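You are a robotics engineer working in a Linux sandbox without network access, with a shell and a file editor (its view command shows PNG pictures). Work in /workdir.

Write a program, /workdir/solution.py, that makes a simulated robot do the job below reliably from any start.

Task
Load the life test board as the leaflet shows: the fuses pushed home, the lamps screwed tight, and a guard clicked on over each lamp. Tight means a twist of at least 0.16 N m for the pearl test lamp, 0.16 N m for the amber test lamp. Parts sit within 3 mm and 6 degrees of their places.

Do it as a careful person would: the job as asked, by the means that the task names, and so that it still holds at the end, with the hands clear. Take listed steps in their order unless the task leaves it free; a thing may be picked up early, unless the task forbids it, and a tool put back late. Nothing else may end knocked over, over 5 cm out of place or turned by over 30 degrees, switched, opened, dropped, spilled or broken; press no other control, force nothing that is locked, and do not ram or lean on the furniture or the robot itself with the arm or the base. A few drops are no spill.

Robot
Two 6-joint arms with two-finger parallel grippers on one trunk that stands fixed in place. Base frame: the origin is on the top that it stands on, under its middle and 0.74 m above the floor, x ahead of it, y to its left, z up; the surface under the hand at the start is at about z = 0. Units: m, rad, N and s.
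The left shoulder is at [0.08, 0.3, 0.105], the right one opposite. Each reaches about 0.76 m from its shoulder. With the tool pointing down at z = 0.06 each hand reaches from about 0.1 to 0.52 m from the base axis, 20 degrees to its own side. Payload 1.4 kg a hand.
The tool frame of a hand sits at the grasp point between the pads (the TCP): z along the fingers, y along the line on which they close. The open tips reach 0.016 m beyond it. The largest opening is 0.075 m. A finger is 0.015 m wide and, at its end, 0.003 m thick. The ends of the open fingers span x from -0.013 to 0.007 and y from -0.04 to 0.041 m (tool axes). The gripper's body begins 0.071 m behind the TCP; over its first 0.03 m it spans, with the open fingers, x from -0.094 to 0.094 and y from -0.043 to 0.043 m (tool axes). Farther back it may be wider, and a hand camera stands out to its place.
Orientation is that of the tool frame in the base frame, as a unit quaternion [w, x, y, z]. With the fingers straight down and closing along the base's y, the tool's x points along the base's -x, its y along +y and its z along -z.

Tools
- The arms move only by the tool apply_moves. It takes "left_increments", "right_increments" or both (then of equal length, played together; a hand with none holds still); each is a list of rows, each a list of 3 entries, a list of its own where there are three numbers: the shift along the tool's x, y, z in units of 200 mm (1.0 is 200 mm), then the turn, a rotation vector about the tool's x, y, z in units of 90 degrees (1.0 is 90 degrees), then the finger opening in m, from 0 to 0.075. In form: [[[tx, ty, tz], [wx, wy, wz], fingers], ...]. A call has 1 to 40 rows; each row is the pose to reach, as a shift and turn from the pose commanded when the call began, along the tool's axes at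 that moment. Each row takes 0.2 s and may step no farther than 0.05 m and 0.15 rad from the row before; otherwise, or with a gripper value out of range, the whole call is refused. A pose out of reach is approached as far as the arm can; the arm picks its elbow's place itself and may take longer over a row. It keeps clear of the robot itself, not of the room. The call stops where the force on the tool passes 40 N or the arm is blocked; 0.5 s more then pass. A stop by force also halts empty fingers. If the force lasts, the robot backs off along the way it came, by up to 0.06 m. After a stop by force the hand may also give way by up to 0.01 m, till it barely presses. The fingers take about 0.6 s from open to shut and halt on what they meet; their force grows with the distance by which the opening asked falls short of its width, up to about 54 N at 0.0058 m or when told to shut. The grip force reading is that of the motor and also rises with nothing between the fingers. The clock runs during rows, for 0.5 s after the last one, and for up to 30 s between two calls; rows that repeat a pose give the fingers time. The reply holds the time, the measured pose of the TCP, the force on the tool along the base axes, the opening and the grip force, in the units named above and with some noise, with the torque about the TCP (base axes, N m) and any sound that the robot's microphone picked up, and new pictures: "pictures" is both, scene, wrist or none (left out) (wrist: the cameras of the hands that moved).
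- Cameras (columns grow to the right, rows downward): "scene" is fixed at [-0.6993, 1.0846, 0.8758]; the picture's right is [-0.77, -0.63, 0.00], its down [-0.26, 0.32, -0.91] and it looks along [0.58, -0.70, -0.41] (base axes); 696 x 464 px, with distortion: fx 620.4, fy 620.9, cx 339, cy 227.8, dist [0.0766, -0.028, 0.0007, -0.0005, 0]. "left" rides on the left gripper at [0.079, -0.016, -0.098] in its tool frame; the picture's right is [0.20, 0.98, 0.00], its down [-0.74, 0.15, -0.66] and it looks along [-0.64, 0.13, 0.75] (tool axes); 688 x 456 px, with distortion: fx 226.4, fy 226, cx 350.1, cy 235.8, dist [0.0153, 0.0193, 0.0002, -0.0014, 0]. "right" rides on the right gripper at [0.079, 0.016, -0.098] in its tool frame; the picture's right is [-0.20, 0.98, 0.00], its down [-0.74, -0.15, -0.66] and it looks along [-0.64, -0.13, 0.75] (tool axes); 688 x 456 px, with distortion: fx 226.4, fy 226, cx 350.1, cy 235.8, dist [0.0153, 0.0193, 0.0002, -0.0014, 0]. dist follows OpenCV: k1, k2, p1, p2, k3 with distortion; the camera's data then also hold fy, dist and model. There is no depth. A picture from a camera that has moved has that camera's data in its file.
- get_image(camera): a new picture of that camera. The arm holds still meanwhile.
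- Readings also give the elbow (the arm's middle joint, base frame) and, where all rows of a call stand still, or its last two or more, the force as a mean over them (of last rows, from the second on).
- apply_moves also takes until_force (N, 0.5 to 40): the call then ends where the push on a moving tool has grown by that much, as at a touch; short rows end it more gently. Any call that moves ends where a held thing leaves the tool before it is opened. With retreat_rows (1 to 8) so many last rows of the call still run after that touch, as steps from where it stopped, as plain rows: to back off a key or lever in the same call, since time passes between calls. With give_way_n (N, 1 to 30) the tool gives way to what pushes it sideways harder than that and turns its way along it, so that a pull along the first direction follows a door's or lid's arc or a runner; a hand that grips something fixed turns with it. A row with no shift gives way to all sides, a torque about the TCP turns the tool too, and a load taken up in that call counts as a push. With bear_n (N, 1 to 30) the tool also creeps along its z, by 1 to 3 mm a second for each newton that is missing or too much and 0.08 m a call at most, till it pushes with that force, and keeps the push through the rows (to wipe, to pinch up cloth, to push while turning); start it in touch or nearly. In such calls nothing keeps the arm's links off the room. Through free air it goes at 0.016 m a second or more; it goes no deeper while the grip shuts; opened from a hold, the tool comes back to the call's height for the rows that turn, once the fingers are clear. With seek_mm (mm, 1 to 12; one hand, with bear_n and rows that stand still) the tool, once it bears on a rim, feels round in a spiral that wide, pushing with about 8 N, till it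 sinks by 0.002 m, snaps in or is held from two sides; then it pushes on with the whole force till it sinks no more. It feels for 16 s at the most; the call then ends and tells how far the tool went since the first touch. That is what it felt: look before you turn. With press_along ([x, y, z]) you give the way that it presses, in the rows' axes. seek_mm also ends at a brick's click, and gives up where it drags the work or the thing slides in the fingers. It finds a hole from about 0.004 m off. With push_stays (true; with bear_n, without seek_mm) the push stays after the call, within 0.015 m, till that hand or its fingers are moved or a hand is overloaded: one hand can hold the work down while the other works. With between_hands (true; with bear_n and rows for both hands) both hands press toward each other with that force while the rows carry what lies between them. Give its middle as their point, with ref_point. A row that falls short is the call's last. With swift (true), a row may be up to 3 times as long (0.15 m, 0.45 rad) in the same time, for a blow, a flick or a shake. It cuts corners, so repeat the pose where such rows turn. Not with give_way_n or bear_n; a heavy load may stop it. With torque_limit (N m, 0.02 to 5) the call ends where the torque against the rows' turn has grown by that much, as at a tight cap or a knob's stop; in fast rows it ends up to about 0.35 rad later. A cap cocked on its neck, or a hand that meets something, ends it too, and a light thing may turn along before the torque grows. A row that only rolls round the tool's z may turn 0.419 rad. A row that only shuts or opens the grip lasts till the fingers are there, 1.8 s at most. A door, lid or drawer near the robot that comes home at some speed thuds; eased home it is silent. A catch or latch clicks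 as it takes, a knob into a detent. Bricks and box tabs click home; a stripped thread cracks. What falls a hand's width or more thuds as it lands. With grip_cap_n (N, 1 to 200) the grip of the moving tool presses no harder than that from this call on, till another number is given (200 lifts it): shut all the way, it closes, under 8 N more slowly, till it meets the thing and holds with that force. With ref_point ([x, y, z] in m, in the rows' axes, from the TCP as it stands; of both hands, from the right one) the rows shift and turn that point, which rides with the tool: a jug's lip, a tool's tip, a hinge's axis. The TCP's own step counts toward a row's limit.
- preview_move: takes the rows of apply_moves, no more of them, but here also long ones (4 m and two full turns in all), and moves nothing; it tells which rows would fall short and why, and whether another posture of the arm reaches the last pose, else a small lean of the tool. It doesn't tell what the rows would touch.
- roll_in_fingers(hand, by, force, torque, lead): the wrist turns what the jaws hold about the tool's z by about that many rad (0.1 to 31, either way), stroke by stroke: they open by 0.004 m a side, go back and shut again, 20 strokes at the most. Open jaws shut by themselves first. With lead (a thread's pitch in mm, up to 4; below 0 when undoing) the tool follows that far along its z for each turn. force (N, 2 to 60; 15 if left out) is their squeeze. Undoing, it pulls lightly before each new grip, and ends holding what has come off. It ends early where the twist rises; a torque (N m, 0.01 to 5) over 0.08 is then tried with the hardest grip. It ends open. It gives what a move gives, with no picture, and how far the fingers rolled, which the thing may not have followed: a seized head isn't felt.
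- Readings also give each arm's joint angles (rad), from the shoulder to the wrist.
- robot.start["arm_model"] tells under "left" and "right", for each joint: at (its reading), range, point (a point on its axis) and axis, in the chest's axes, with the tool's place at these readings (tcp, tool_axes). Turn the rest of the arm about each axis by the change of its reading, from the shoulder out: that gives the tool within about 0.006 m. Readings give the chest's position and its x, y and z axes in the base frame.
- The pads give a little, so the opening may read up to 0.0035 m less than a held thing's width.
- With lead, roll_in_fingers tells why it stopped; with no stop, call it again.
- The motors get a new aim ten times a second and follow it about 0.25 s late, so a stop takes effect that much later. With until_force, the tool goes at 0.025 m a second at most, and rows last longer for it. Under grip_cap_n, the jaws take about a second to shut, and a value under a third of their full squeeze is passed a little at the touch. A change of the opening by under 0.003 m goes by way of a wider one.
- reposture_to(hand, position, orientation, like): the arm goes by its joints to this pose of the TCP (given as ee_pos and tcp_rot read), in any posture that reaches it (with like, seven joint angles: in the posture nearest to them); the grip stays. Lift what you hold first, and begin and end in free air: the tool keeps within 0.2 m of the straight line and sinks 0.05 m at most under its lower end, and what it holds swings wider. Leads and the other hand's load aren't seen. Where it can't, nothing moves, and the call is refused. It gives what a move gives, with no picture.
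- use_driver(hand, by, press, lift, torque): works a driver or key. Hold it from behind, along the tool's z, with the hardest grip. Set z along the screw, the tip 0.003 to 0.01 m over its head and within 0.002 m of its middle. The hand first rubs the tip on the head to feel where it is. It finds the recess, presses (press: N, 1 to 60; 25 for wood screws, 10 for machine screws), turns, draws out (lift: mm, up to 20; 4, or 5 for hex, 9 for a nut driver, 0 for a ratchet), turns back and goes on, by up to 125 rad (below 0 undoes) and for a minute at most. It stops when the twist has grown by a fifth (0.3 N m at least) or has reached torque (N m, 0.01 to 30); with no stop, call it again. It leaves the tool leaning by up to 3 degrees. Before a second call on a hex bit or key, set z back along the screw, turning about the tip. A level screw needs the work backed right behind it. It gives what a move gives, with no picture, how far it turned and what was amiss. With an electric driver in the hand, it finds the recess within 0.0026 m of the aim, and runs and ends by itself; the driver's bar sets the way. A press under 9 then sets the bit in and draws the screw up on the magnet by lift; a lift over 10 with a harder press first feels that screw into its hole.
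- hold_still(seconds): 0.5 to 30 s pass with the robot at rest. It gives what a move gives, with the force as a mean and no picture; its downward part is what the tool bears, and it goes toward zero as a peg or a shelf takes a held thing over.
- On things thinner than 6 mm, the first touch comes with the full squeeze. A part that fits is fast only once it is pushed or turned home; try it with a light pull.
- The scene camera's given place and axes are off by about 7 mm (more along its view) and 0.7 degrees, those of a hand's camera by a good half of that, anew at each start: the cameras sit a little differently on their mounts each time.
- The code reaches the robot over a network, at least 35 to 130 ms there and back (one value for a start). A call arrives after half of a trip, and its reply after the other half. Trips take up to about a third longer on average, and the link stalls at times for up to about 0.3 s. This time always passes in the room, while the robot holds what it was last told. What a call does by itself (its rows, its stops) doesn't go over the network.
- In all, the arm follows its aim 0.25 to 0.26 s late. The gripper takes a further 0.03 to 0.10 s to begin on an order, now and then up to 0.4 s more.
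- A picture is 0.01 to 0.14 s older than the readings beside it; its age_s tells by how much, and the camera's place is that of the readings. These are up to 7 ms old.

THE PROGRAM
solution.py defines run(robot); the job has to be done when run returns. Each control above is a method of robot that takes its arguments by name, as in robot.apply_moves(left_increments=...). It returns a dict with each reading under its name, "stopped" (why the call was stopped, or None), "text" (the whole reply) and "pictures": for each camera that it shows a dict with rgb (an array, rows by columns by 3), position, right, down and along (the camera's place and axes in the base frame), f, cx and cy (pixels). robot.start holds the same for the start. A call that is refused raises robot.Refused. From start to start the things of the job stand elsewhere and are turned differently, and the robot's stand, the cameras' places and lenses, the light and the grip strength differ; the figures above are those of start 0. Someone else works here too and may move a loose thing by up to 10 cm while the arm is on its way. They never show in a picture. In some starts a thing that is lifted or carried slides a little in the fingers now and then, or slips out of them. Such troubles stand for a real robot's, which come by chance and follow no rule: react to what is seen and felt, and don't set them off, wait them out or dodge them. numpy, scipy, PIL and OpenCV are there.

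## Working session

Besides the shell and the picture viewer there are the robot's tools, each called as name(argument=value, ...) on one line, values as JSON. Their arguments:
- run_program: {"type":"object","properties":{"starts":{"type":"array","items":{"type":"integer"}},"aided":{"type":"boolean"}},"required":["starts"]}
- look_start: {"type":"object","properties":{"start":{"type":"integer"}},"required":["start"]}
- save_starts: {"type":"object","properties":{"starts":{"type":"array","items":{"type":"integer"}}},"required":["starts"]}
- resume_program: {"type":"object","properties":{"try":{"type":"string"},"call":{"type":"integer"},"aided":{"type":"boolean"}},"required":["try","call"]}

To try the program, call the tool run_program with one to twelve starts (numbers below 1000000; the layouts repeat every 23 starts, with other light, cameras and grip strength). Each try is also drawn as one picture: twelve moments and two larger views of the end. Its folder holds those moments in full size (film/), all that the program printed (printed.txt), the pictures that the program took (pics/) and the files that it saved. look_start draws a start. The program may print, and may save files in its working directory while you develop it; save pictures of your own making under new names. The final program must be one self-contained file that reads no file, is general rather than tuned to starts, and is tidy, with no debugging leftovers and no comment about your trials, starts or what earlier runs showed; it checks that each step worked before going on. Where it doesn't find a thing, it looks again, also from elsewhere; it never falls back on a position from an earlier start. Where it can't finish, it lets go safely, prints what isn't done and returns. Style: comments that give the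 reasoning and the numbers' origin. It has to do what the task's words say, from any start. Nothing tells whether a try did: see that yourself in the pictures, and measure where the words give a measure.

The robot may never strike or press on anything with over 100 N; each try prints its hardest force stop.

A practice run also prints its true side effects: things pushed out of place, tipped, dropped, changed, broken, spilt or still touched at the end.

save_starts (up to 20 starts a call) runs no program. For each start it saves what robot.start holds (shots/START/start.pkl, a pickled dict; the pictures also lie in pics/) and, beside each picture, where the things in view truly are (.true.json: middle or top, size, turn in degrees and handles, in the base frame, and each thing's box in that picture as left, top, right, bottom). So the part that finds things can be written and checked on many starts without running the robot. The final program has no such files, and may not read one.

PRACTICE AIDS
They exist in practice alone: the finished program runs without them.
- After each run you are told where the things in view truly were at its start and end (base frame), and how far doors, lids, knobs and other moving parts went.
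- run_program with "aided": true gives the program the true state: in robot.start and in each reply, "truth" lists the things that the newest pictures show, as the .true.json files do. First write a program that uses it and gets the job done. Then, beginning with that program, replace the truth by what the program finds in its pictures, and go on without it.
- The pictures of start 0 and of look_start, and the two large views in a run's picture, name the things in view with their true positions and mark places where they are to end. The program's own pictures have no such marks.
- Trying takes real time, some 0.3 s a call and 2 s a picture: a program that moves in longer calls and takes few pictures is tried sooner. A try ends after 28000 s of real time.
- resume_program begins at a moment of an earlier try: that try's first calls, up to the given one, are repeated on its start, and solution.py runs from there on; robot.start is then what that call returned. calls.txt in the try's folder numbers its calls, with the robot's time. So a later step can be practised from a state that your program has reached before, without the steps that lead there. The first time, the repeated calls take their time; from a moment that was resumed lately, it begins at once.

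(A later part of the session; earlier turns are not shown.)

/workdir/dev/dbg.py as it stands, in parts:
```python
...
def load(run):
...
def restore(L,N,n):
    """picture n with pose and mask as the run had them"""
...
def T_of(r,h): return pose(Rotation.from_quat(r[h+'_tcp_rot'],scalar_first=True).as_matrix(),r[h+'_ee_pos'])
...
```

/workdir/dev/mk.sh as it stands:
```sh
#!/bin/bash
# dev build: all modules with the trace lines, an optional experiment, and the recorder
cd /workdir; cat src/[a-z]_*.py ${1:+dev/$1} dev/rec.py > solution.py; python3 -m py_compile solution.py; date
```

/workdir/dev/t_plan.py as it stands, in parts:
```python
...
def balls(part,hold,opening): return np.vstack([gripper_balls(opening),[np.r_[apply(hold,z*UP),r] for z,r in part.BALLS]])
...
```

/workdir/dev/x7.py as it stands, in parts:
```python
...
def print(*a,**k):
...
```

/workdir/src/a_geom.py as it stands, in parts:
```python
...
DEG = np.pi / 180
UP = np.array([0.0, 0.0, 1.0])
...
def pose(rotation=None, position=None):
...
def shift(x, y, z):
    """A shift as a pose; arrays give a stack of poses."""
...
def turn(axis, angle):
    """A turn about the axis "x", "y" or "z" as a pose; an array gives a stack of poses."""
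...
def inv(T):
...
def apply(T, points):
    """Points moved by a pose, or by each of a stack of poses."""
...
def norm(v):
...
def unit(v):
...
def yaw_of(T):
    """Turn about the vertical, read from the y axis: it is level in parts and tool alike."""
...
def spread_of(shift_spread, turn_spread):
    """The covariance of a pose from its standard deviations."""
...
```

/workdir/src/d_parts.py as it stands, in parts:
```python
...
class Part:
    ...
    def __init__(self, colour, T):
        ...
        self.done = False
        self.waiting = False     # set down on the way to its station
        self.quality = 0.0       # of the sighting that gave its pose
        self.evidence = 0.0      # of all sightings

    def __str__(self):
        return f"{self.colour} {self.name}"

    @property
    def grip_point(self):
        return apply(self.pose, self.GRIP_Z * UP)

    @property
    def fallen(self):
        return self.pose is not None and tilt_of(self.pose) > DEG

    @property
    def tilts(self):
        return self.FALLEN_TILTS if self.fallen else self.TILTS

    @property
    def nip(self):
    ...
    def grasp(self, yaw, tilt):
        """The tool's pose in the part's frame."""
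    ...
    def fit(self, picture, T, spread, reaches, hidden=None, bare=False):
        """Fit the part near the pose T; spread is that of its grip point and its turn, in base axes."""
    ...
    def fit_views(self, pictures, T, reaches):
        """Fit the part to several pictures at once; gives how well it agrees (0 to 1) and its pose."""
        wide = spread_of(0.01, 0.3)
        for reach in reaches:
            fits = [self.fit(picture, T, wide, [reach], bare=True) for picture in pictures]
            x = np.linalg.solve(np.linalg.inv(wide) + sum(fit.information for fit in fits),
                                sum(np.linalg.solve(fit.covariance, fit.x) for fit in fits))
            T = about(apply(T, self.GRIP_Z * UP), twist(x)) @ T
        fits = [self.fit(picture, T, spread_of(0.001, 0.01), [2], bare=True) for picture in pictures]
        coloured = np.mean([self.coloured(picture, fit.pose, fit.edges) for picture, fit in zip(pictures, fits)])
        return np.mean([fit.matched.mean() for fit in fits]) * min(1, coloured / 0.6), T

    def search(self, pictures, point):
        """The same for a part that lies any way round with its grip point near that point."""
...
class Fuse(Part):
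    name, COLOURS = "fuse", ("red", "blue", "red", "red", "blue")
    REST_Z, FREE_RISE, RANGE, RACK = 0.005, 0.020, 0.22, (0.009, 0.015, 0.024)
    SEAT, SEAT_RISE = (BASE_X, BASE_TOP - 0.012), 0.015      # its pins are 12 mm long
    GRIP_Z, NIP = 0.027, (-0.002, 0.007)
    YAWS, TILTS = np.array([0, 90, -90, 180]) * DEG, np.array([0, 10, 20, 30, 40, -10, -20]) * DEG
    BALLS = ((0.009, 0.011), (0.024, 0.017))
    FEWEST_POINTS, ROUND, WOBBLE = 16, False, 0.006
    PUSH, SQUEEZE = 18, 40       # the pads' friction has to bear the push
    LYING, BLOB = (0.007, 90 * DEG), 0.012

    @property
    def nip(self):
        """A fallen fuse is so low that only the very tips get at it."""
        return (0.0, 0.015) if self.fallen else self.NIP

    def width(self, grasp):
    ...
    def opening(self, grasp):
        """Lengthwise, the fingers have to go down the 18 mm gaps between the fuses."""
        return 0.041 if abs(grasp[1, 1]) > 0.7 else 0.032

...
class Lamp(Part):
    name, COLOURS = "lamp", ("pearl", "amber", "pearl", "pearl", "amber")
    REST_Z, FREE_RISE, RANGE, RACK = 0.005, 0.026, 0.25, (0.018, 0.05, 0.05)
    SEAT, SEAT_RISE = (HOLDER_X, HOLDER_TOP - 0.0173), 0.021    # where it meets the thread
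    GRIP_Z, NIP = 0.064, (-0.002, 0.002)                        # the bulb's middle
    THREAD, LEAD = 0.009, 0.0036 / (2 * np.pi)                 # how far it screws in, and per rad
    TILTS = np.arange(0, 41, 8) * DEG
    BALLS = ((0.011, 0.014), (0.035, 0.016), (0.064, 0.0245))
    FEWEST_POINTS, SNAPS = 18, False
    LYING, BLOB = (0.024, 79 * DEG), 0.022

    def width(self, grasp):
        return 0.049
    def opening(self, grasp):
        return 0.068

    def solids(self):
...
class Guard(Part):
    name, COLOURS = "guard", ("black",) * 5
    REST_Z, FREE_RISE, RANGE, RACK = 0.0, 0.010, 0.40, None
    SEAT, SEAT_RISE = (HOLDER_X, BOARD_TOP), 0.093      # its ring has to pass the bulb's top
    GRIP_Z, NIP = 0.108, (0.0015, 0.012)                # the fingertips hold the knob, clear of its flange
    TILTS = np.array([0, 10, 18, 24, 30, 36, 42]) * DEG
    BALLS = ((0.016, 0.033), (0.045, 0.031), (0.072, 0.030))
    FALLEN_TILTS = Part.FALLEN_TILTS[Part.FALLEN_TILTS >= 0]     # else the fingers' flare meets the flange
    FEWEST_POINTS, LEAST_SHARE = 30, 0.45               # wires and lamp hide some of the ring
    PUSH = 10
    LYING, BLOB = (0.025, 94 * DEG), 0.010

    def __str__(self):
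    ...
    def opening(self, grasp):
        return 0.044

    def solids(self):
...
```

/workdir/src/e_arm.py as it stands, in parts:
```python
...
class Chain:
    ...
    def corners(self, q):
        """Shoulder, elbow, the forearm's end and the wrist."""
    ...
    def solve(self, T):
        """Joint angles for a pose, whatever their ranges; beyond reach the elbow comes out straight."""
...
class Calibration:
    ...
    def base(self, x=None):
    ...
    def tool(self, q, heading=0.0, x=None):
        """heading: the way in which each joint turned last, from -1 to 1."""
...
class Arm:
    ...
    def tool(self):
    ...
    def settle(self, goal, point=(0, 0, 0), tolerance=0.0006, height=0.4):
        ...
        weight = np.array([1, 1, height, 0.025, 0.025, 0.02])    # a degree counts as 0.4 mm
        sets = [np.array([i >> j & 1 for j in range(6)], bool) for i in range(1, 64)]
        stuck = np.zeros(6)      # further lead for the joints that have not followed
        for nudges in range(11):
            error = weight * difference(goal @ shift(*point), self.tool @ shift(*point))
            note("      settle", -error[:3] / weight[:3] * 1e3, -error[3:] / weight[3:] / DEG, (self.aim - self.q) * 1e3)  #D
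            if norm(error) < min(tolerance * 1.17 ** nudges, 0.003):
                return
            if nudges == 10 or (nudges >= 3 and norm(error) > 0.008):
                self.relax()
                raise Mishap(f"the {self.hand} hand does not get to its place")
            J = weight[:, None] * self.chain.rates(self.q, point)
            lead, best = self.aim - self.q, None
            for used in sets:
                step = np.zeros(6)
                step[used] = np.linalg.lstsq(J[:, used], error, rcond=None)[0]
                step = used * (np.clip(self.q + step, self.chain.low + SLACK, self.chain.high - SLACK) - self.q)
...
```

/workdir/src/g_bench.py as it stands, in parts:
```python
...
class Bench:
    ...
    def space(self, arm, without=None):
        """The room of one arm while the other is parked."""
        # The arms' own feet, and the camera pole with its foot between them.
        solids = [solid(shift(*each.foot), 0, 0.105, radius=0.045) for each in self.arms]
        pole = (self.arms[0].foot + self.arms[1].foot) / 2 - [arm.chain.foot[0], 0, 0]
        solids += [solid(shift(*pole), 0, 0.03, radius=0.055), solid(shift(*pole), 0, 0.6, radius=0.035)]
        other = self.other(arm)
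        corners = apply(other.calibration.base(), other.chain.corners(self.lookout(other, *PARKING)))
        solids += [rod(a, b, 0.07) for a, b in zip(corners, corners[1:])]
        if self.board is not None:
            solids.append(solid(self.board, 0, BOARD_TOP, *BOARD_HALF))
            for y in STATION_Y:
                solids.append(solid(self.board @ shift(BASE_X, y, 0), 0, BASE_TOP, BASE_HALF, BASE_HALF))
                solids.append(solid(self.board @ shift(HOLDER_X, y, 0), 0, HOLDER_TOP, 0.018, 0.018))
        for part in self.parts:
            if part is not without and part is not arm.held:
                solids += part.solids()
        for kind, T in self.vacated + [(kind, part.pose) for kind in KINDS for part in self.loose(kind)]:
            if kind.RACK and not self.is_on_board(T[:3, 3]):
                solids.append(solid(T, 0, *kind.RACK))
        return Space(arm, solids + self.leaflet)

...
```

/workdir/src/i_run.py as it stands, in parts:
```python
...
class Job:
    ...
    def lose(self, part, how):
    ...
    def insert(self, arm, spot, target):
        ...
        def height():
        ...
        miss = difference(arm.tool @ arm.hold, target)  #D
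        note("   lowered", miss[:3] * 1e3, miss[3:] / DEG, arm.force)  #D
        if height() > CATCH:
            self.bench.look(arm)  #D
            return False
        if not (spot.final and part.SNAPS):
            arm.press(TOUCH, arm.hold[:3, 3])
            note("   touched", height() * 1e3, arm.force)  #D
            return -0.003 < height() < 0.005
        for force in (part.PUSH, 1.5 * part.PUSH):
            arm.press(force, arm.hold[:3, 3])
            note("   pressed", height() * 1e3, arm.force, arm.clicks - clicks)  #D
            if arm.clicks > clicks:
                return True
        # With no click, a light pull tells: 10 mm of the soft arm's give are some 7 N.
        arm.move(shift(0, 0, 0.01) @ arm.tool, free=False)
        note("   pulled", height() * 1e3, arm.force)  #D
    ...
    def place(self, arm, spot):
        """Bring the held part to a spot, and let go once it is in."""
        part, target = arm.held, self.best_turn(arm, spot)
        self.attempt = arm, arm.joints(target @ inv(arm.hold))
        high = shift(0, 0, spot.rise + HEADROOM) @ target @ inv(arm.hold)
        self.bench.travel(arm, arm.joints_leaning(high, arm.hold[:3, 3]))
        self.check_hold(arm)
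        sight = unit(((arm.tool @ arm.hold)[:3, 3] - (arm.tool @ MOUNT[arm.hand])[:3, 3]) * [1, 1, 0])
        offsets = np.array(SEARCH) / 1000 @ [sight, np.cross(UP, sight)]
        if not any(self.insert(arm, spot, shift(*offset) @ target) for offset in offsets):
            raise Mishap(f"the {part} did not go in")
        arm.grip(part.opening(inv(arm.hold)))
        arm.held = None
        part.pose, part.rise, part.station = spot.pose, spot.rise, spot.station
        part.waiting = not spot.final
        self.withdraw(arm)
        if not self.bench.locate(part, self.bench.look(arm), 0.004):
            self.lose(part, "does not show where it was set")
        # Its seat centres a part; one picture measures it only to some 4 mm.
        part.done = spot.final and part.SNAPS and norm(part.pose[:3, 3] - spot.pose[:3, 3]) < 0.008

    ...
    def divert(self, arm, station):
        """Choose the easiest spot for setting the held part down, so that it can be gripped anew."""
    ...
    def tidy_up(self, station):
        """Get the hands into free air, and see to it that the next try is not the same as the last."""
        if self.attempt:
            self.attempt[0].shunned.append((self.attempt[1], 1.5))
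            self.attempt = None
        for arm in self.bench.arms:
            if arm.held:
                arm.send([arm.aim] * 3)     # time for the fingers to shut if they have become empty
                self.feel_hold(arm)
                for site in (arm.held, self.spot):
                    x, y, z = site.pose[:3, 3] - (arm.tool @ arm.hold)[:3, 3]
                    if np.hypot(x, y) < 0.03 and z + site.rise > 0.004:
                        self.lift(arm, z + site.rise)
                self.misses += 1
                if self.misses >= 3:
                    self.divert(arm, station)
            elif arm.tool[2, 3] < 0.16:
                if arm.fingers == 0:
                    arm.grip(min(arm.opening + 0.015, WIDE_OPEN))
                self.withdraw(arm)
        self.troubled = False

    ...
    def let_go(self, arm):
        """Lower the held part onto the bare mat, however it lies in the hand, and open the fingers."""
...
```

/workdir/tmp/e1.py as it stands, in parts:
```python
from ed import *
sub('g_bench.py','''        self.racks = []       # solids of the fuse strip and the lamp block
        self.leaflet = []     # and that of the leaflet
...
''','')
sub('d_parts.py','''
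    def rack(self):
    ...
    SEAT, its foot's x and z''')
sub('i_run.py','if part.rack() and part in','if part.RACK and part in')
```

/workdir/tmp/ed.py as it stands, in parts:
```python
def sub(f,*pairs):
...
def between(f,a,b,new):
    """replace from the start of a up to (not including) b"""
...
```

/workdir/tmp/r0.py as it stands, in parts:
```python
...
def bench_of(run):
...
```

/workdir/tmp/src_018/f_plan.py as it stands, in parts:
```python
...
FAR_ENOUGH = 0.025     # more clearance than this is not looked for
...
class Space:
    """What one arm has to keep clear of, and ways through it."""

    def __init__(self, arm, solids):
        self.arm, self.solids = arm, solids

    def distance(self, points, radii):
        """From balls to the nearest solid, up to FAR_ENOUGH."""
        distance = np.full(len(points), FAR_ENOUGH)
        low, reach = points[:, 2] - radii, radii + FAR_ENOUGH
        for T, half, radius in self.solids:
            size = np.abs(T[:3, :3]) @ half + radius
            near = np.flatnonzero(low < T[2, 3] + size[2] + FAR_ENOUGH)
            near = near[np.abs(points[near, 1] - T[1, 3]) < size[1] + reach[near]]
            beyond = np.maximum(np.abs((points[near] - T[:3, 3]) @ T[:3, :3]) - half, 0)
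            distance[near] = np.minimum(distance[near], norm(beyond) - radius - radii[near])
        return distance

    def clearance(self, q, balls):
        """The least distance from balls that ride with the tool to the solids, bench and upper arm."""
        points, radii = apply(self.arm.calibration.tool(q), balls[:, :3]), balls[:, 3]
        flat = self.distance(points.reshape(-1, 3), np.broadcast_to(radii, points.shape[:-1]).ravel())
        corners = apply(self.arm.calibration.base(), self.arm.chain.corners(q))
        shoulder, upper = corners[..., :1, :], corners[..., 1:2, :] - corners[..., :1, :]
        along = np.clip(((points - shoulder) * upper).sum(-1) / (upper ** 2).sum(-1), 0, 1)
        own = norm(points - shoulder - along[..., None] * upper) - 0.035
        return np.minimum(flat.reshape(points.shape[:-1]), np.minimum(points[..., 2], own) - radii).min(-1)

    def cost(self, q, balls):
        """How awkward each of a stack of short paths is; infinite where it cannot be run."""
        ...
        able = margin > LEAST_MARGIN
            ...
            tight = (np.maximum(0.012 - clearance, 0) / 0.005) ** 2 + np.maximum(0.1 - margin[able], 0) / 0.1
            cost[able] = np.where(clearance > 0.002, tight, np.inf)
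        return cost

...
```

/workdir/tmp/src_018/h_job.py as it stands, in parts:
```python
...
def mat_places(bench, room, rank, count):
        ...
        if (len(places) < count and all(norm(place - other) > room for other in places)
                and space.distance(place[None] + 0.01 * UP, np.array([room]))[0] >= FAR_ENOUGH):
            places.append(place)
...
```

View /workdir/tmp/m.png

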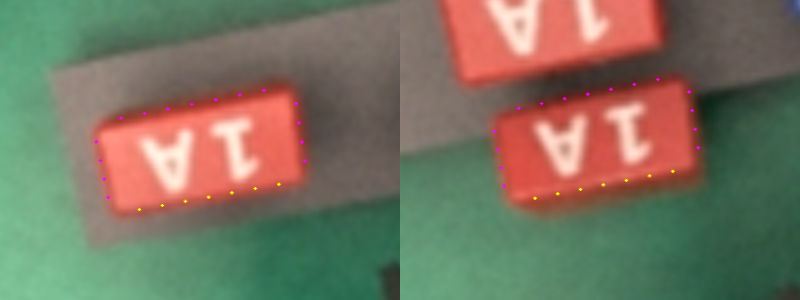

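```bash
cd /workdir/tmp && cat yaw.py
```

```text
import re,glob,sys,numpy as np
rows=[]
for f in sorted(glob.glob('/workdir/runs/%s/trace.txt'%sys.argv[1])):
    plan=None
    for l in open(f):
        if 'PLAN' in l:
            m=re.search(r'(left|right) (\w+) fuse.*yaw (-?\d+) tilt (-?\d+)',l); plan=m and [f.split('/')[-2],l.split()[0],m[1],m[2],int(m[3]),int(m[4])]
        elif plan and 'locate' in l and 'TRUE' in l:
            m=re.search(r'fuse (\d+) ([\d.]+).*err \[(.*)\] tilt (\d+)/\S+ yaw (-?\d+)/(\S+)',l); plan.append((round(float(m[6])-int(m[5]),1),float(m[2]),[float(x) for x in m[3].split()]))
        elif plan and 'gripped' in l: rows.append(plan); plan=None
for y in (0,90,180):
    r=[p for p in rows if abs(p[4])==y and len(p)==8]
    if r:
        a=np.array([[p[6][0],p[7][0]] for p in r]); print(y,len(r),'rms',np.sqrt((a**2).mean(0)).round(2),'max',np.abs(a).max(0))
        e=np.array([[p[6][2],p[7][2]] for p in r]); print('  pos rms',np.sqrt((e**2).mean(0)).round(2))
for p in rows:
    if len(p)==8 and max(abs(p[6][0]),abs(p[7][0]))>1.8: print(p)
```

```bash
cd /workdir/tmp && cat > y2.py <<'E'
exec(open('/workdir/dev/dbg.py').read())
import re
old=crease_edge
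def drop(lo,hi):
    def f(eye, points, tangent, a, b, colour, grazing=0.0):
        edges, sight = np.hstack(np.broadcast_arrays(points, tangent, a + b, colour)), unit(eye - points)
        A,B=(sight*a).sum(1),(sight*b).sum(1)
        if not grazing: return edges[(A>0)!=(B>0)]
        return edges[(np.maximum(A,B)>hi)&(np.minimum(A,B)<lo)]
    return f
V={'old':old,'d.05':drop(.05,.2),'d.1':drop(.1,.2),'d.07/.25':drop(.07,.25)}
R={k:[] for k in V}
for d in sorted(glob.glob('/workdir/runs/018_*')+glob.glob('/workdir/runs/021_*')):
    L,N=load(d.split('/')[-1])
    for l in open(d+'/trace.txt'):
        m=re.search(r'^\[(\d+).*locate (\w+) fuse .*TRUE \[(.*?)\] .* tilt (\d+)/\S+ yaw (-?\d+)/',l)
        if not m or int(m[4])>3: continue
        c=np.array(eval(m[3]))
        if c[2]>.03: continue
        p,o=restore(L,N,int(m[1])); W=shift(.3,round(o['board'][1,3]*20)/20,0)@inv(o['board'])
        nm,col,T,s=min([t for t in o['parts'] if t[0]=='fuse'],key=lambda t:norm((W@t[2])[:2,3]-c[:2])); part=Fuse(col,T)
        for k in V:
            crease_edge=V[k]
            f=part.fit(p,T,[0.005, 0.005, .0015, .01, .01, 0.1], (10, 6, 4, 3, 2),p.hidden_between); X=W@p.pose@f.pose
            R[k].append([f.count,f.share,(yaw_of(X)/DEG-int(m[5])+90)%180-90,*(apply(X,.018*UP)-c)*1e3])
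for k in V:
    a=np.array(R[k]); print(k,len(a),np.sort(a[:,0])[:6],np.sort(a[:,1])[:4].round(2),'rms',np.sqrt((a[:,2:]**2).mean(0)).round(2),'max',np.abs(a[:,2:]).max(0).round(1))
E
OMP_NUM_THREADS=1 python3 y2.py
```

```text
old 140 [15. 17. 18. 19. 21. 22.] [0.53 0.62 0.68 0.76] rms [0.54 1.54 0.68 1.27] max [ 1.5 17.   5.6  2.6]
d.05 140 [12. 14. 15. 15. 15. 15.] [0.53 0.62 0.86 0.86] rms [1.16 1.55 0.66 1.13] max [ 5.1 17.   5.6  2.6]
d.1 140 [12. 14. 15. 15. 15. 15.] [0.53 0.62 0.68 0.71] rms [0.77 1.54 0.68 1.23] max [ 4.3 17.   5.6  2.6]
d.07/.25 140 [11. 11. 12. 15. 15. 15.] [0.53 0.62 0.71 0.71] rms [1.   1.54 0.67 1.13] max [ 4.9 17.   5.6  2.6]
```

```bash
cd /workdir && awk -F'[[ ]' '$2>=271 && $2<=419' runs/021_start33/trace.txt | grep -v " board \|preview" | sed 's/  */ /g' | awk '/settle/{if($1+0==0 && substr($1,2)+0>286) next} {print}' | cut -c1-150 | head -62
```

```text
[273 637s] locate amber lamp 48 0.77 [-0.3 -0.7 -0.9] [ 0. -0. 0.3] TRUE [0.421, -0.381, 0.024] err [-0.2 -0.6 -0.2] tilt 90/86.4 yaw 250/70.7
[275 640s] locate amber lamp 55 0.89 [ 0.5 -0.4 -1. ] [-2.5 1. -0.7] TRUE [0.421, -0.381, 0.024] err [-0. -0.9 -0.3] tilt 90/89.0 yaw 250/69.9
[275 640s] settle [-1.4 3.9 4.6] [ 2.6 -0.5 1. ] [ -8.4 -15.7 18.6 -24.7 12.6 -9.2]
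[276 641s] <apply_moves> {'the right forearm leant on something, up to 5 N': ''}
[276 641s] settle [0.3 0.8 6.7] [ 1.2 -0.5 1.8] [ -7.5 39.8 8.6 -13.1 12.3 -3.5]
[277 643s] <apply_moves> {'the right forearm leant on something, up to 6 N': ''}
[277 643s] settle [0.4 0.3 7.6] [ 0.7 -1.1 1.1] [ -4.3 40.3 10.4 -22.8 15.2 11.5]
[278 644s] <apply_moves> {'the right forearm leant on something, up to 6 N': ''}
[278 644s] settle [0.1 0.4 7.6] [ 0.6 -1.3 1. ] [ -3.1 47.2 3.5 -17.2 8.8 3.8]
[279 646s] <apply_moves> {'the right forearm leant on something, up to 6 N': ''}
[279 646s] settle [0.2 0.5 7.5] [ 0.6 -1.3 1. ] [ -2.5 47.4 3.1 -18.6 5.6 1.5]
[280 647s] <apply_moves> {'the right forearm leant on something, up to 6 N': ''}
[280 647s] settle [0.3 0.6 7.6] [ 0.6 -1.3 1.1] [ -1.8 52.3 1.3 -18.1 3.4 -17. ]
[281 648s] <apply_moves> {'the right forearm leant on something, up to 7 N': ''}
[281 648s] settle [0.9 0.2 7.4] [ 0.9 -0.8 1.8] [ -2.1 55.7 -1.4 -19.4 1.5 -5.7]
[282 650s] <apply_moves> {'the right forearm leant on something, up to 7 N': ''}
[282 650s] settle [0.8 0.1 7.4] [ 0.7 -0.9 1.6] [ -1.3 56. 0.4 -17. -0.1 13.5]
[283 651s] <apply_moves> {'the right forearm leant on something, up to 8 N': ''}
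[283 651s] settle [0.7 0.4 7.2] [ 0.7 -1.1 1.4] [ -1.6 59.7 0.6 -18.5 0.5 11.7]
[284 653s] <apply_moves> {'the right forearm leant on something, up to 8 N': ''}
[284 653s] settle [0.8 0.2 7.1] [ 0.7 -1.1 1.4] [ -0.5 62.9 0.5 -20.1 0.1 7.6]
[285 654s] <apply_moves> {'the right forearm leant on something, up to 9 N': ''}
[285 654s] settle [1.2 0.7 6.9] [ 0.7 -1.2 1.3] [ -1.5 64. 3.2 -24.4 1.1 10.6]
[286 655s] <reposture_to> {'the right forearm leant on something, up to 8 N': ''}
[286 655s] MISHAP the right hand does not get to its place
[287 657s] <apply_moves> {'the right forearm leant on something, up to 4 N': ''}
[287 657s] PLAN 5 right amber lamp [ 374.8 -435.8] yaw 0 tilt 58 to 2 [ 302.7 -209.2] cost 8.5
[290 659s] locate amber lamp 56 0.92 [ 0.1 0.2 -0.4] [-0.7 0.3 -0.1] TRUE [0.421, -0.381, 0.024] err [ 0. -0.8 -0.4] tilt 90/89.8 yaw 250/69.8
[292 662s] locate amber lamp 51 0.84 [0.1 0.3 0.9] [-0.4 0.2 -0.1] TRUE [0.421, -0.381, 0.024] err [ 0.1 -0.4 0.7] tilt 90/90.3 yaw 250/69.7
[298 670s] gripped 0.0474 [-0.2 -0.7 -0.1] [-4. 1. -1.]
[299 672s] lifted 0.7624669601950449 -0.3190668101516192 0.0474 [-0.6 -0.6 -1.4]
[302 677s] slid? 40 0.66 26.0 | 47 0.77 36.0
[302 677s] hold amber lamp 47 0.77 [-0.2 0.4 -1.1] [ 0.1 -0.8 -0.2] TRUE [0.319, -0.202, 0.108] err [ 0.1 0.4 -0.3] tilt 1/0.2 yaw 179/30.0
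[304 679s] slid? 46 0.75 34.6 | 46 0.75 34.7
[304 679s] hold amber lamp 46 0.75 [ 0.2 -0. -0. ] [-0.1 -0.2 0.1] TRUE [0.323, -0.2, 0.093] err [-0.1 -0.2 -0.6] tilt 2/0.6 yaw 179/29.9
[308 686s] lowered [ 0.1 -0.5 -0.2] [ 0. 0.1 -0. ] [-0.3 0.4 1.1]
[309 689s] touched -7.46380563843041 [ 1. -0.5 0.4]
[311 692s] slid? 48 0.79 37.0 | 47 0.77 36.2
[311 692s] hold amber lamp 48 0.79 [-0.7 -0.1 0.5] [-0.2 -1.4 0.4] TRUE [0.323, -0.2, 0.095] err [ 0.4 -0.3 -0.3] tilt 2/1.0 yaw 178/29.8
[315 699s] lowered [-1.2 -1. -0.9] [-0.1 0.1 -0.2] [ 0. -0.3 0.2]
[316 701s] touched -7.16916221480321 [1.6 0.2 0.1]
[318 704s] slid? 41 0.67 26.8 | 47 0.77 36.1
[318 704s] hold amber lamp 47 0.77 [ 0.5 0. -0.3] [ 0. -6.9 -0.1] TRUE [0.325, -0.199, 0.094] err [ 0.3 -0.6 -0.4] tilt 3/5.3 yaw 179/30.0
[328 719s] lowered [-1.2 0.3 -1.8] [ 0.1 0.5 -0.1] [-1.9 -0.6 -1.1]
[329 722s] touched -3.455440674749441 [-1. -0.9 -2.2]
[331 724s] slid? 46 0.75 34.5 | 43 0.7 30.3
[331 724s] hold amber lamp 46 0.75 [ 0. -0.1 -0.3] [-0.3 -0. 0.3] TRUE [0.32, -0.201, 0.094] err [-0.2 -0.5 0.2] tilt 1/0.1 yaw 179/29.9
[335 732s] lowered [1. 0. 2.2] [-0.2 0. 0.2] [-0.1 0.1 1.3]
[336 734s] touched -4.364080223076508 [0.7 0.4 0.5]
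[338 737s] slid? 46 0.75 33.8 | 45 0.74 33.1
[338 737s] hold amber lamp 46 0.75 [-0.8 -0.3 0.1] [-0.3 -1.3 0.4] TRUE [0.324, -0.199, 0.098] err [ 0.1 -0.6 0.2] tilt 2/1.0 yaw 179/29.9
[341 742s] lowered [-0.6 0.1 -0.5] [ 0. 0.4 -0.1] [ 0.2 -1. 1. ]
[342 745s] touched -7.2796831478569715 [ 1.3 -0.2 0.5]
[344 747s] slid? 46 0.75 33.4 | 47 0.76 35.6
[344 747s] hold amber lamp 46 0.75 [-1. -0.2 0.4] [-0.3 -1.8 0.4] TRUE [0.324, -0.2, 0.095] err [-0.3 -0.4 0.1] tilt 2/0.1 yaw 179/30.4
[349 756s] lowered [-0.7 -0.9 1.1] [ 0.1 0.4 -0.3] [-0.9 0.3 0.7]
[350 759s] touched -6.2052082165001545 [1.3 1.1 0.4]
[352 761s] slid? 43 0.7 28.1 | 48 0.77 37.0
[352 761s] hold amber lamp 48 0.77 [-0.8 -0.2 0.5] [-0.1 -6.2 0.1] TRUE [0.327, -0.2, 0.095] err [1.1 0.7 0.2] tilt 3/4.2 yaw 178/29.7
[361 775s] lowered [-2.4 -2.1 -1.9] [-0. 0.6 -0.1] [-0.1 0. 0.2]
[362 778s] touched -7.218127680047176 [-0.7 0. -0.2]
[364 780s] hold amber lamp 53 0.85 [ 0.1 0.1 -0.1] [-0.1 0.3 0.1] TRUE [0.319, -0.203, 0.095] err [-0.1 0.5 -0.1] tilt 1/0.4 yaw 179/30.1
```

```bash
cd /workdir && grep -c "leant" runs/01[2-8]*/trace.txt runs/02*/trace.txt | grep -v ":0"; python3 - <<'E'
import glob,re
for f in sorted(glob.glob('runs/01[4-8]*/trace.txt')):
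    cur=None
    for l in open(f):
        m=re.search(r'PLAN (\d) (\w+) (\w+ (?:fuse|lamp)).* to (\w+)',l)
        if 'PLAN' in l: cur=m and m[4]!=str(int(m[1])-1) and (f[5:16],m[3],'at',m[4])
        elif cur and 'touched' in l: print(cur,l.split()[3][:5]); cur=None
E
python3 dev/show.py 1 1 021_start33:275; ls runs/021_start33/film; python3 - <<'E'
exec(open('/workdir/dev/dbg.py').read())
L,N=load('021_start33'); print(L[277][2]['text'][-700:])
E
```

```text
runs/014_start5/trace.txt:6
runs/021_start33/trace.txt:12
('016_start13', 'pearl lamp', 'at', '3') 0.883
('016_start16', 'pearl lamp', 'at', '3') 1.168
('016_start4/', 'pearl lamp', 'at', '3') 0.287
('016_start7/', 'pearl lamp', 'at', '3') 0.044
('018_start13', 'pearl lamp', 'at', '3') 0.474
('018_start16', 'pearl lamp', 'at', '3') 1.699
('018_start4/', 'pearl lamp', 'at', '3') 1.788
('018_start7/', 'pearl lamp', 'at', '3') 0.637
00_0s.png
01_29s.png
02_78s.png
03_104s.png
04_145s.png
05_222s.png
06_292s.png
07_442s.png
08_566s.png
09_706s.png
10_970s.png
11_1047s.png
ft_gripper_force: 0.2
left_joint angles: [-1.314, 0.017, 0.0, 1.485, 1.428, 1.567, -0.003]
left_elbow: [0.0659, 0.3241, 0.3692]
right_ee_pos: [0.4224, -0.3648, 0.0333]
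right_tcp_rot: [-0.29, -0.51, 0.776, -0.231]
right_ft_force: [-0.7, 0.3, 1.1]
right_mean force: [-1.64, -0.17, 1.47]
right_torque: [0.06, 0.05, 0.02]
right_grip_width: 0.0675
right_gripper_force: 0.2
right_joint angles: [0.176, 0.824, 0.0, 1.365, 1.374, 2.224, -0.843]
right_elbow: [0.27, -0.2629, 0.2839]
right joints allow a turn about the tool's z of: [2.967, -1.222]
the right forearm leant on something, up to 6 N
chest position: [-0.0002, -0.0001, 0.1048]
chest axes: [[1.0, 0.0, 0.0001], [0.0, 1.0, 0.0], [-0.0001, 0.0, 1.0]]
```

View /workdir/tmp/m.png

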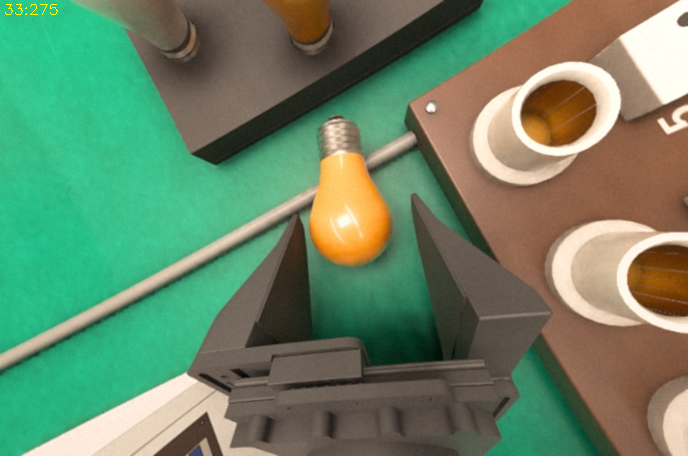

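```bash
cd /workdir/tmp && grep -B3 -m1 leant ../runs/014_start5/trace.txt | cut -c1-200; grep leant ../runs/014_start5/trace.txt | cut -c1-150; sed -n '/^def find_leaflet/,$p' ../src/c_board.py; cat > r6.py <<'E'
import sys; sys.argv.append('x')
exec(open('r0.py').read())
b=bench_of('021_start33'); L,N=load('021_start33'); a=b.arms[1]
q=a.chain.solve(T_of(L[277][2],'right')); c=apply(a.calibration.base(),a.chain.corners(q+a.calibration.x[:6])); W=shift(.3,round(b.board[1,3]*20)/20,0)@inv(b.board)
print(a.chain.wrist,a.chain.lengths); print(apply(W,c)); print(Space(a,b.leaflet).distance(c,np.full(4,.05))+.05); T,h,r=b.leaflet[0]; print(W@T,h,r)
for n in range(len(L)):
    t=[t for t in L[n][2].get('truth') or [] if t['name']=='leaflet']
    if t: print(t[0]); break
E
python3 r6.py
```

```text
[97 163s]       settle [-22.1  29.  -48.7] [-0.6 25.4  7.9] [-235.1 -386.1   -7.5 -125.1   -8.5  -99.1]
[98 165s]       settle [-15.7  17.7 -27. ] [-5.6 19.8  8.1] [-211.5 -387.5  -23.  -117.6   12.8  -66.3]
[99 166s]       settle [-18.   18.3 -28.4] [-6.2 22.8  7.7] [-206.8 -369.   -34.7 -107.    18.3  -60.7]
[102 172s]    <apply_moves> {'the left forearm leant on something, up to 11 N': ''}
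[102 172s]    <apply_moves> {'the left forearm leant on something, up to 11 N': ''}
[104 173s]    <apply_moves> {'left hand out of reach, approached as far as the arm can': "row 1 (row 1: the arm would meet the robot's body; short by 
[105 177s]    <apply_moves> {'the left forearm leant on something, up to 21 N': ''}
[107 179s]    <apply_moves> {'left hand out of reach, approached as far as the arm can': "row 1 (row 1: the arm would meet the robot's body; short by 
[108 180s]    <apply_moves> {'the left forearm leant on something, up to 6 N': ''}
[109 182s]    <apply_moves> {'the left forearm leant on something, up to 6 N': ''}
def find_leaflet(places, paper, cell):
    """The leaflet's solids: 0.42 by 0.33 m, it leans back by 36 degrees from the paper's near edge."""
    u, v = np.meshgrid(*[np.arange(-n, n + 1) * cell for n in (18, 50)], indexing="ij")
    guesses = []
    for yaw in np.arange(-18, 19, 3) * DEG:
        x, y = u * np.cos(yaw) + v * np.sin(yaw), v * np.cos(yaw) - u * np.sin(yaw)
        kernel = (np.abs(x) < 0.04) * np.where((x > 0) & (np.abs(y) < 0.21 + x / 2), 1.0, -1.0)
        score = cv2.filter2D(paper.astype(np.float32), -1, kernel / (kernel > 0).sum(), borderType=cv2.BORDER_CONSTANT)
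        guesses += [(value, shift(*places[i, j]) @ turn("z", yaw)) for value, i, j in peaks(score, 1, 1, 0.4)]
    return [solid(T @ turn("y", 36 * DEG), 0, 0.33, 0, 0.21) for _, T in sorted(guesses, key=lambda g: -g[0])[:1]]


[-0.0439  0.     -0.1663] [0.2641 0.2523 0.074 ]
[[ 0.0837 -0.2929  0.1074]
 [ 0.2732 -0.2606  0.2885]
 [ 0.5042 -0.2234  0.1943]
 [ 0.4733 -0.2289  0.1272]]
[0.075 0.075 0.075 0.075]
[[ 0.809   0.009   0.5878  0.6196]
 [-0.0073  1.     -0.0053 -0.113 ]
 [-0.5878  0.      0.809   0.1335]
 [ 0.      0.      0.      1.    ]] [0.    0.21  0.165] 0.0
```

```bash
cd /workdir/tmp && cat > e2.py <<'E'
from ed import *
sub('f_plan.py',
'''    def __init__(self, arm, solids):
        self.arm, self.solids = arm, solids
''','''    def __init__(self, arm, solids, least_gap):
        self.arm, self.solids, self.least_gap = arm, solids, least_gap
''',
'''np.where(clearance > 0.002, tight''','''np.where(clearance > self.least_gap, tight''',
'''        return np.minimum(flat.reshape(points.shape[:-1]), np.minimum(points[..., 2], own) - radii).min(-1)
''','''        # The motor that swings the hand stands out from the wrist by 0.12 m, away from the robot.
        motor = corners[..., 3, :] + 0.08 * unit(np.cross(corners[..., 3, :] - corners[..., 2, :], turn("z", q[..., 0])[..., :3, 1]))
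        beside = self.distance(motor.reshape(-1, 3), np.full(motor.size // 3, 0.04)).reshape(motor.shape[:-1])
        return np.minimum(beside, np.minimum(flat.reshape(points.shape[:-1]), np.minimum(points[..., 2], own) - radii).min(-1))
''')
between('f_plan.py','    def distance(self','    def cost(self','''    def distance(self, centres, radii):
        """From a stack of balls to the nearest solid, up to FAR_ENOUGH."""
        points, radii = centres.reshape(-1, 3), np.broadcast_to(radii, centres.shape[:-1]).ravel()
        distance = np.full(len(points), FAR_ENOUGH)
        low, reach = points[:, 2] - radii, radii + FAR_ENOUGH
        for T, half, radius in self.solids:
            size = np.abs(T[:3, :3]) @ half + radius
            near = np.flatnonzero(low < T[2, 3] + size[2] + FAR_ENOUGH)
            near = near[np.abs(points[near, 1] - T[1, 3]) < size[1] + reach[near]]
            beyond = np.maximum(np.abs((points[near] - T[:3, 3]) @ T[:3, :3]) - half, 0)
            distance[near] = np.minimum(distance[near], norm(beyond) - radius - radii[near])
        return distance.reshape(centres.shape[:-1])

    def clearance(self, q, balls):
        """The least distance from balls that ride with the tool to the solids, bench and upper arm."""
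        points, radii = apply(self.arm.calibration.tool(q), balls[:, :3]), balls[:, 3]
        corners = apply(self.arm.calibration.base(), self.arm.chain.corners(q))
        shoulder, upper = corners[..., :1, :], corners[..., 1:2, :] - corners[..., :1, :]
        along = np.clip(((points - shoulder) * upper).sum(-1) / (upper ** 2).sum(-1), 0, 1)
        own = norm(points - shoulder - along[..., None] * upper) - 0.035
        gaps = np.minimum(self.distance(points, radii), np.minimum(points[..., 2], own) - radii)
        # The motor that swings the hand stands out from the wrist by 0.12 m, away from the robot.
        outward = unit(np.cross(corners[..., 3, :] - corners[..., 2, :], turn("z", q[..., 0])[..., :3, 1]))
        return np.minimum(gaps.min(-1), self.distance(corners[..., 3, :] + 0.08 * outward, 0.04))

''')
sub('h_job.py','space.distance(place[None] + 0.01 * UP, np.array([room]))[0] >= FAR_ENOUGH','space.distance(place + 0.01 * UP, room) >= FAR_ENOUGH')
sub('g_bench.py','''        return Space(arm, solids + self.leaflet)''',
'''        # A fallen part comes to rest against things, and the fingers have to make do with the room left.
        return Space(arm, solids + self.leaflet, -0.001 if without and without.fallen else 0.002)''')
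sub('e_arm.py','''            if nudges == 10 or (nudges >= 3 and norm(error) > 0.008):''',
'''            if nudges == 10 or (nudges >= 3 and norm(error) > 0.008) or (nudges and "leant on" in self.readings["text"]):''')
sub('d_parts.py','FEWEST_POINTS, ROUND, WOBBLE = 16,','FEWEST_POINTS, ROUND, WOBBLE = 14,',
'''    @property
    def nip(self):
        return self.NIP
''','''    @property
    def nip(self):
        """A fallen part lies so low that only the very tips get at it."""
        return self.FALLEN_NIP if self.fallen else self.NIP
''',
'''    @property
    def nip(self):
        """A fallen fuse is so low that only the very tips get at it."""
        return (0.0, 0.015) if self.fallen else self.NIP

''','',
'GRIP_Z, NIP = 0.027, (-0.002, 0.007)','GRIP_Z, NIP, FALLEN_NIP = 0.027, (-0.002, 0.007), (0.0, 0.015)',
'GRIP_Z, NIP = 0.064, (-0.002, 0.002)                        #','GRIP_Z, NIP, FALLEN_NIP = 0.064, (-0.002, 0.002), (-0.001, 0.010)     #',
'GRIP_Z, NIP = 0.108, (0.0015, 0.012)                # the fingertips hold the knob, clear of its flange','''GRIP_Z = 0.108
    NIP = FALLEN_NIP = (0.0015, 0.012)                  # the fingertips hold the knob, clear of its flange''',
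'        return 0.068\n','        return 0.058 if self.fallen else 0.068\n',
'        return 0.044\n','        return 0.032 if self.fallen else 0.044\n',
'return 0.041 if abs(grasp[1, 1]) > 0.7 else 0.032','''if self.fallen:
            return self.width(grasp) + 0.008
        return 0.041 if abs(grasp[1, 1]) > 0.7 else 0.032''',
'''        fits = [self.fit(picture, T, spread_of(0.001, 0.01), [2], bare=True)''','''        if min(T[2, 3], apply(T, self.GRIP_Z * UP)[2] - self.LYING[0]) < -0.006:
            return 0.0, T     # it would reach into the bench
        fits = [self.fit(picture, T, spread_of(0.001, 0.01), [2], bare=True)''')
sub('i_run.py','''            return -0.003 < height() < 0.005''','''            # A lamp that only waits in a holder may sink past the thread.
            return (-0.003 if spot.final else -0.012) < height() < 0.005''',
'''        # Its seat centres a part;''','''        part.rise += max(0, spot.pose[2, 3] - part.pose[2, 3])
        # Its seat centres a part;''',
'''                if self.misses >= 3:
                    self.divert(arm, station)
''','''                if self.misses >= 6:
                    part = arm.held
                    self.let_go(arm)
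                    self.lose(part, "had to be laid aside")
                elif self.misses >= 3:
                    self.divert(arm, station)
''')
E
python3 e2.py; grep -n "space(arm)" ../src/i_run.py; python3 r4.py
```

```text
35:        bench.travel(arm, bench.space(arm).way_out(part.pose @ grasp)[-1], part.opening(grasp))
44:        arm.follow(bench.space(arm).way_out(part.pose @ grasp)[::-1], pace=0.015)
93:        return targets, self.bench.space(arm).access(targets @ grasp, part.opening(grasp), spot.rise)
100:            if self.bench.space(arm).admits(targets[costs.argmin()] @ inv(arm.hold), spot.rise):
158:        arm.follow(self.bench.space(arm).way_out(arm.tool)[1:], pace=0.015)
25 red fuse [  1. 547.   9.] cost 15 [(7.8, 'left', 180, -90), (6.4, 'left', 180, -70)]
25 guard [156. 655.  25.] cost 28 [(4.2, 'left', -15, 90), (-11.7, 'left', 0, 90)]
30 red fuse [207.  87.   8.] cost 39 [(1.4, 'right', 180, -90), (-0.4, 'left', 0, 90)]
30 amber lamp [386.  99.  25.] cost 15 [(3.9, 'left', -15, 70), (3.9, 'left', -15, 58)]
30 guard [142. 402.  23.] cost 12 [(3.7, 'left', 0, 52), (1.9, 'left', 0, 44)]
31 red fuse [ 254. -252.   30.] cost inf [(-1.8, 'right', 180, -52), (-1.8, 'right', 180, -58)]
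31 amber lamp [ 200. -108.   33.] cost 8 [(4.8, 'left', 15, 70), (4.7, 'right', -165, -44)]
31 guard [361. -82.  29.] cost inf [(-17.8, 'left', 30, 90), (-24.6, 'left', 15, 90)]
32 red fuse [ 295. -268.   39.] cost inf [(-4.0, 'right', 90, -90), (-17.3, 'left', 90, -58)]
32 amber lamp [ 273. -238.   48.] cost 16 [(1.5, 'right', -165, -52), (1.4, 'right', -165, -58)]
```

```bash
cd /workdir && dev/mk.sh && rm -rf tmp/src_022 && cp -r src tmp/src_022 && df -h /workdir | tail -1
```

```text
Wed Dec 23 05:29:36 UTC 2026
/dev/vda        252G  7.0G   75G   9% /
```

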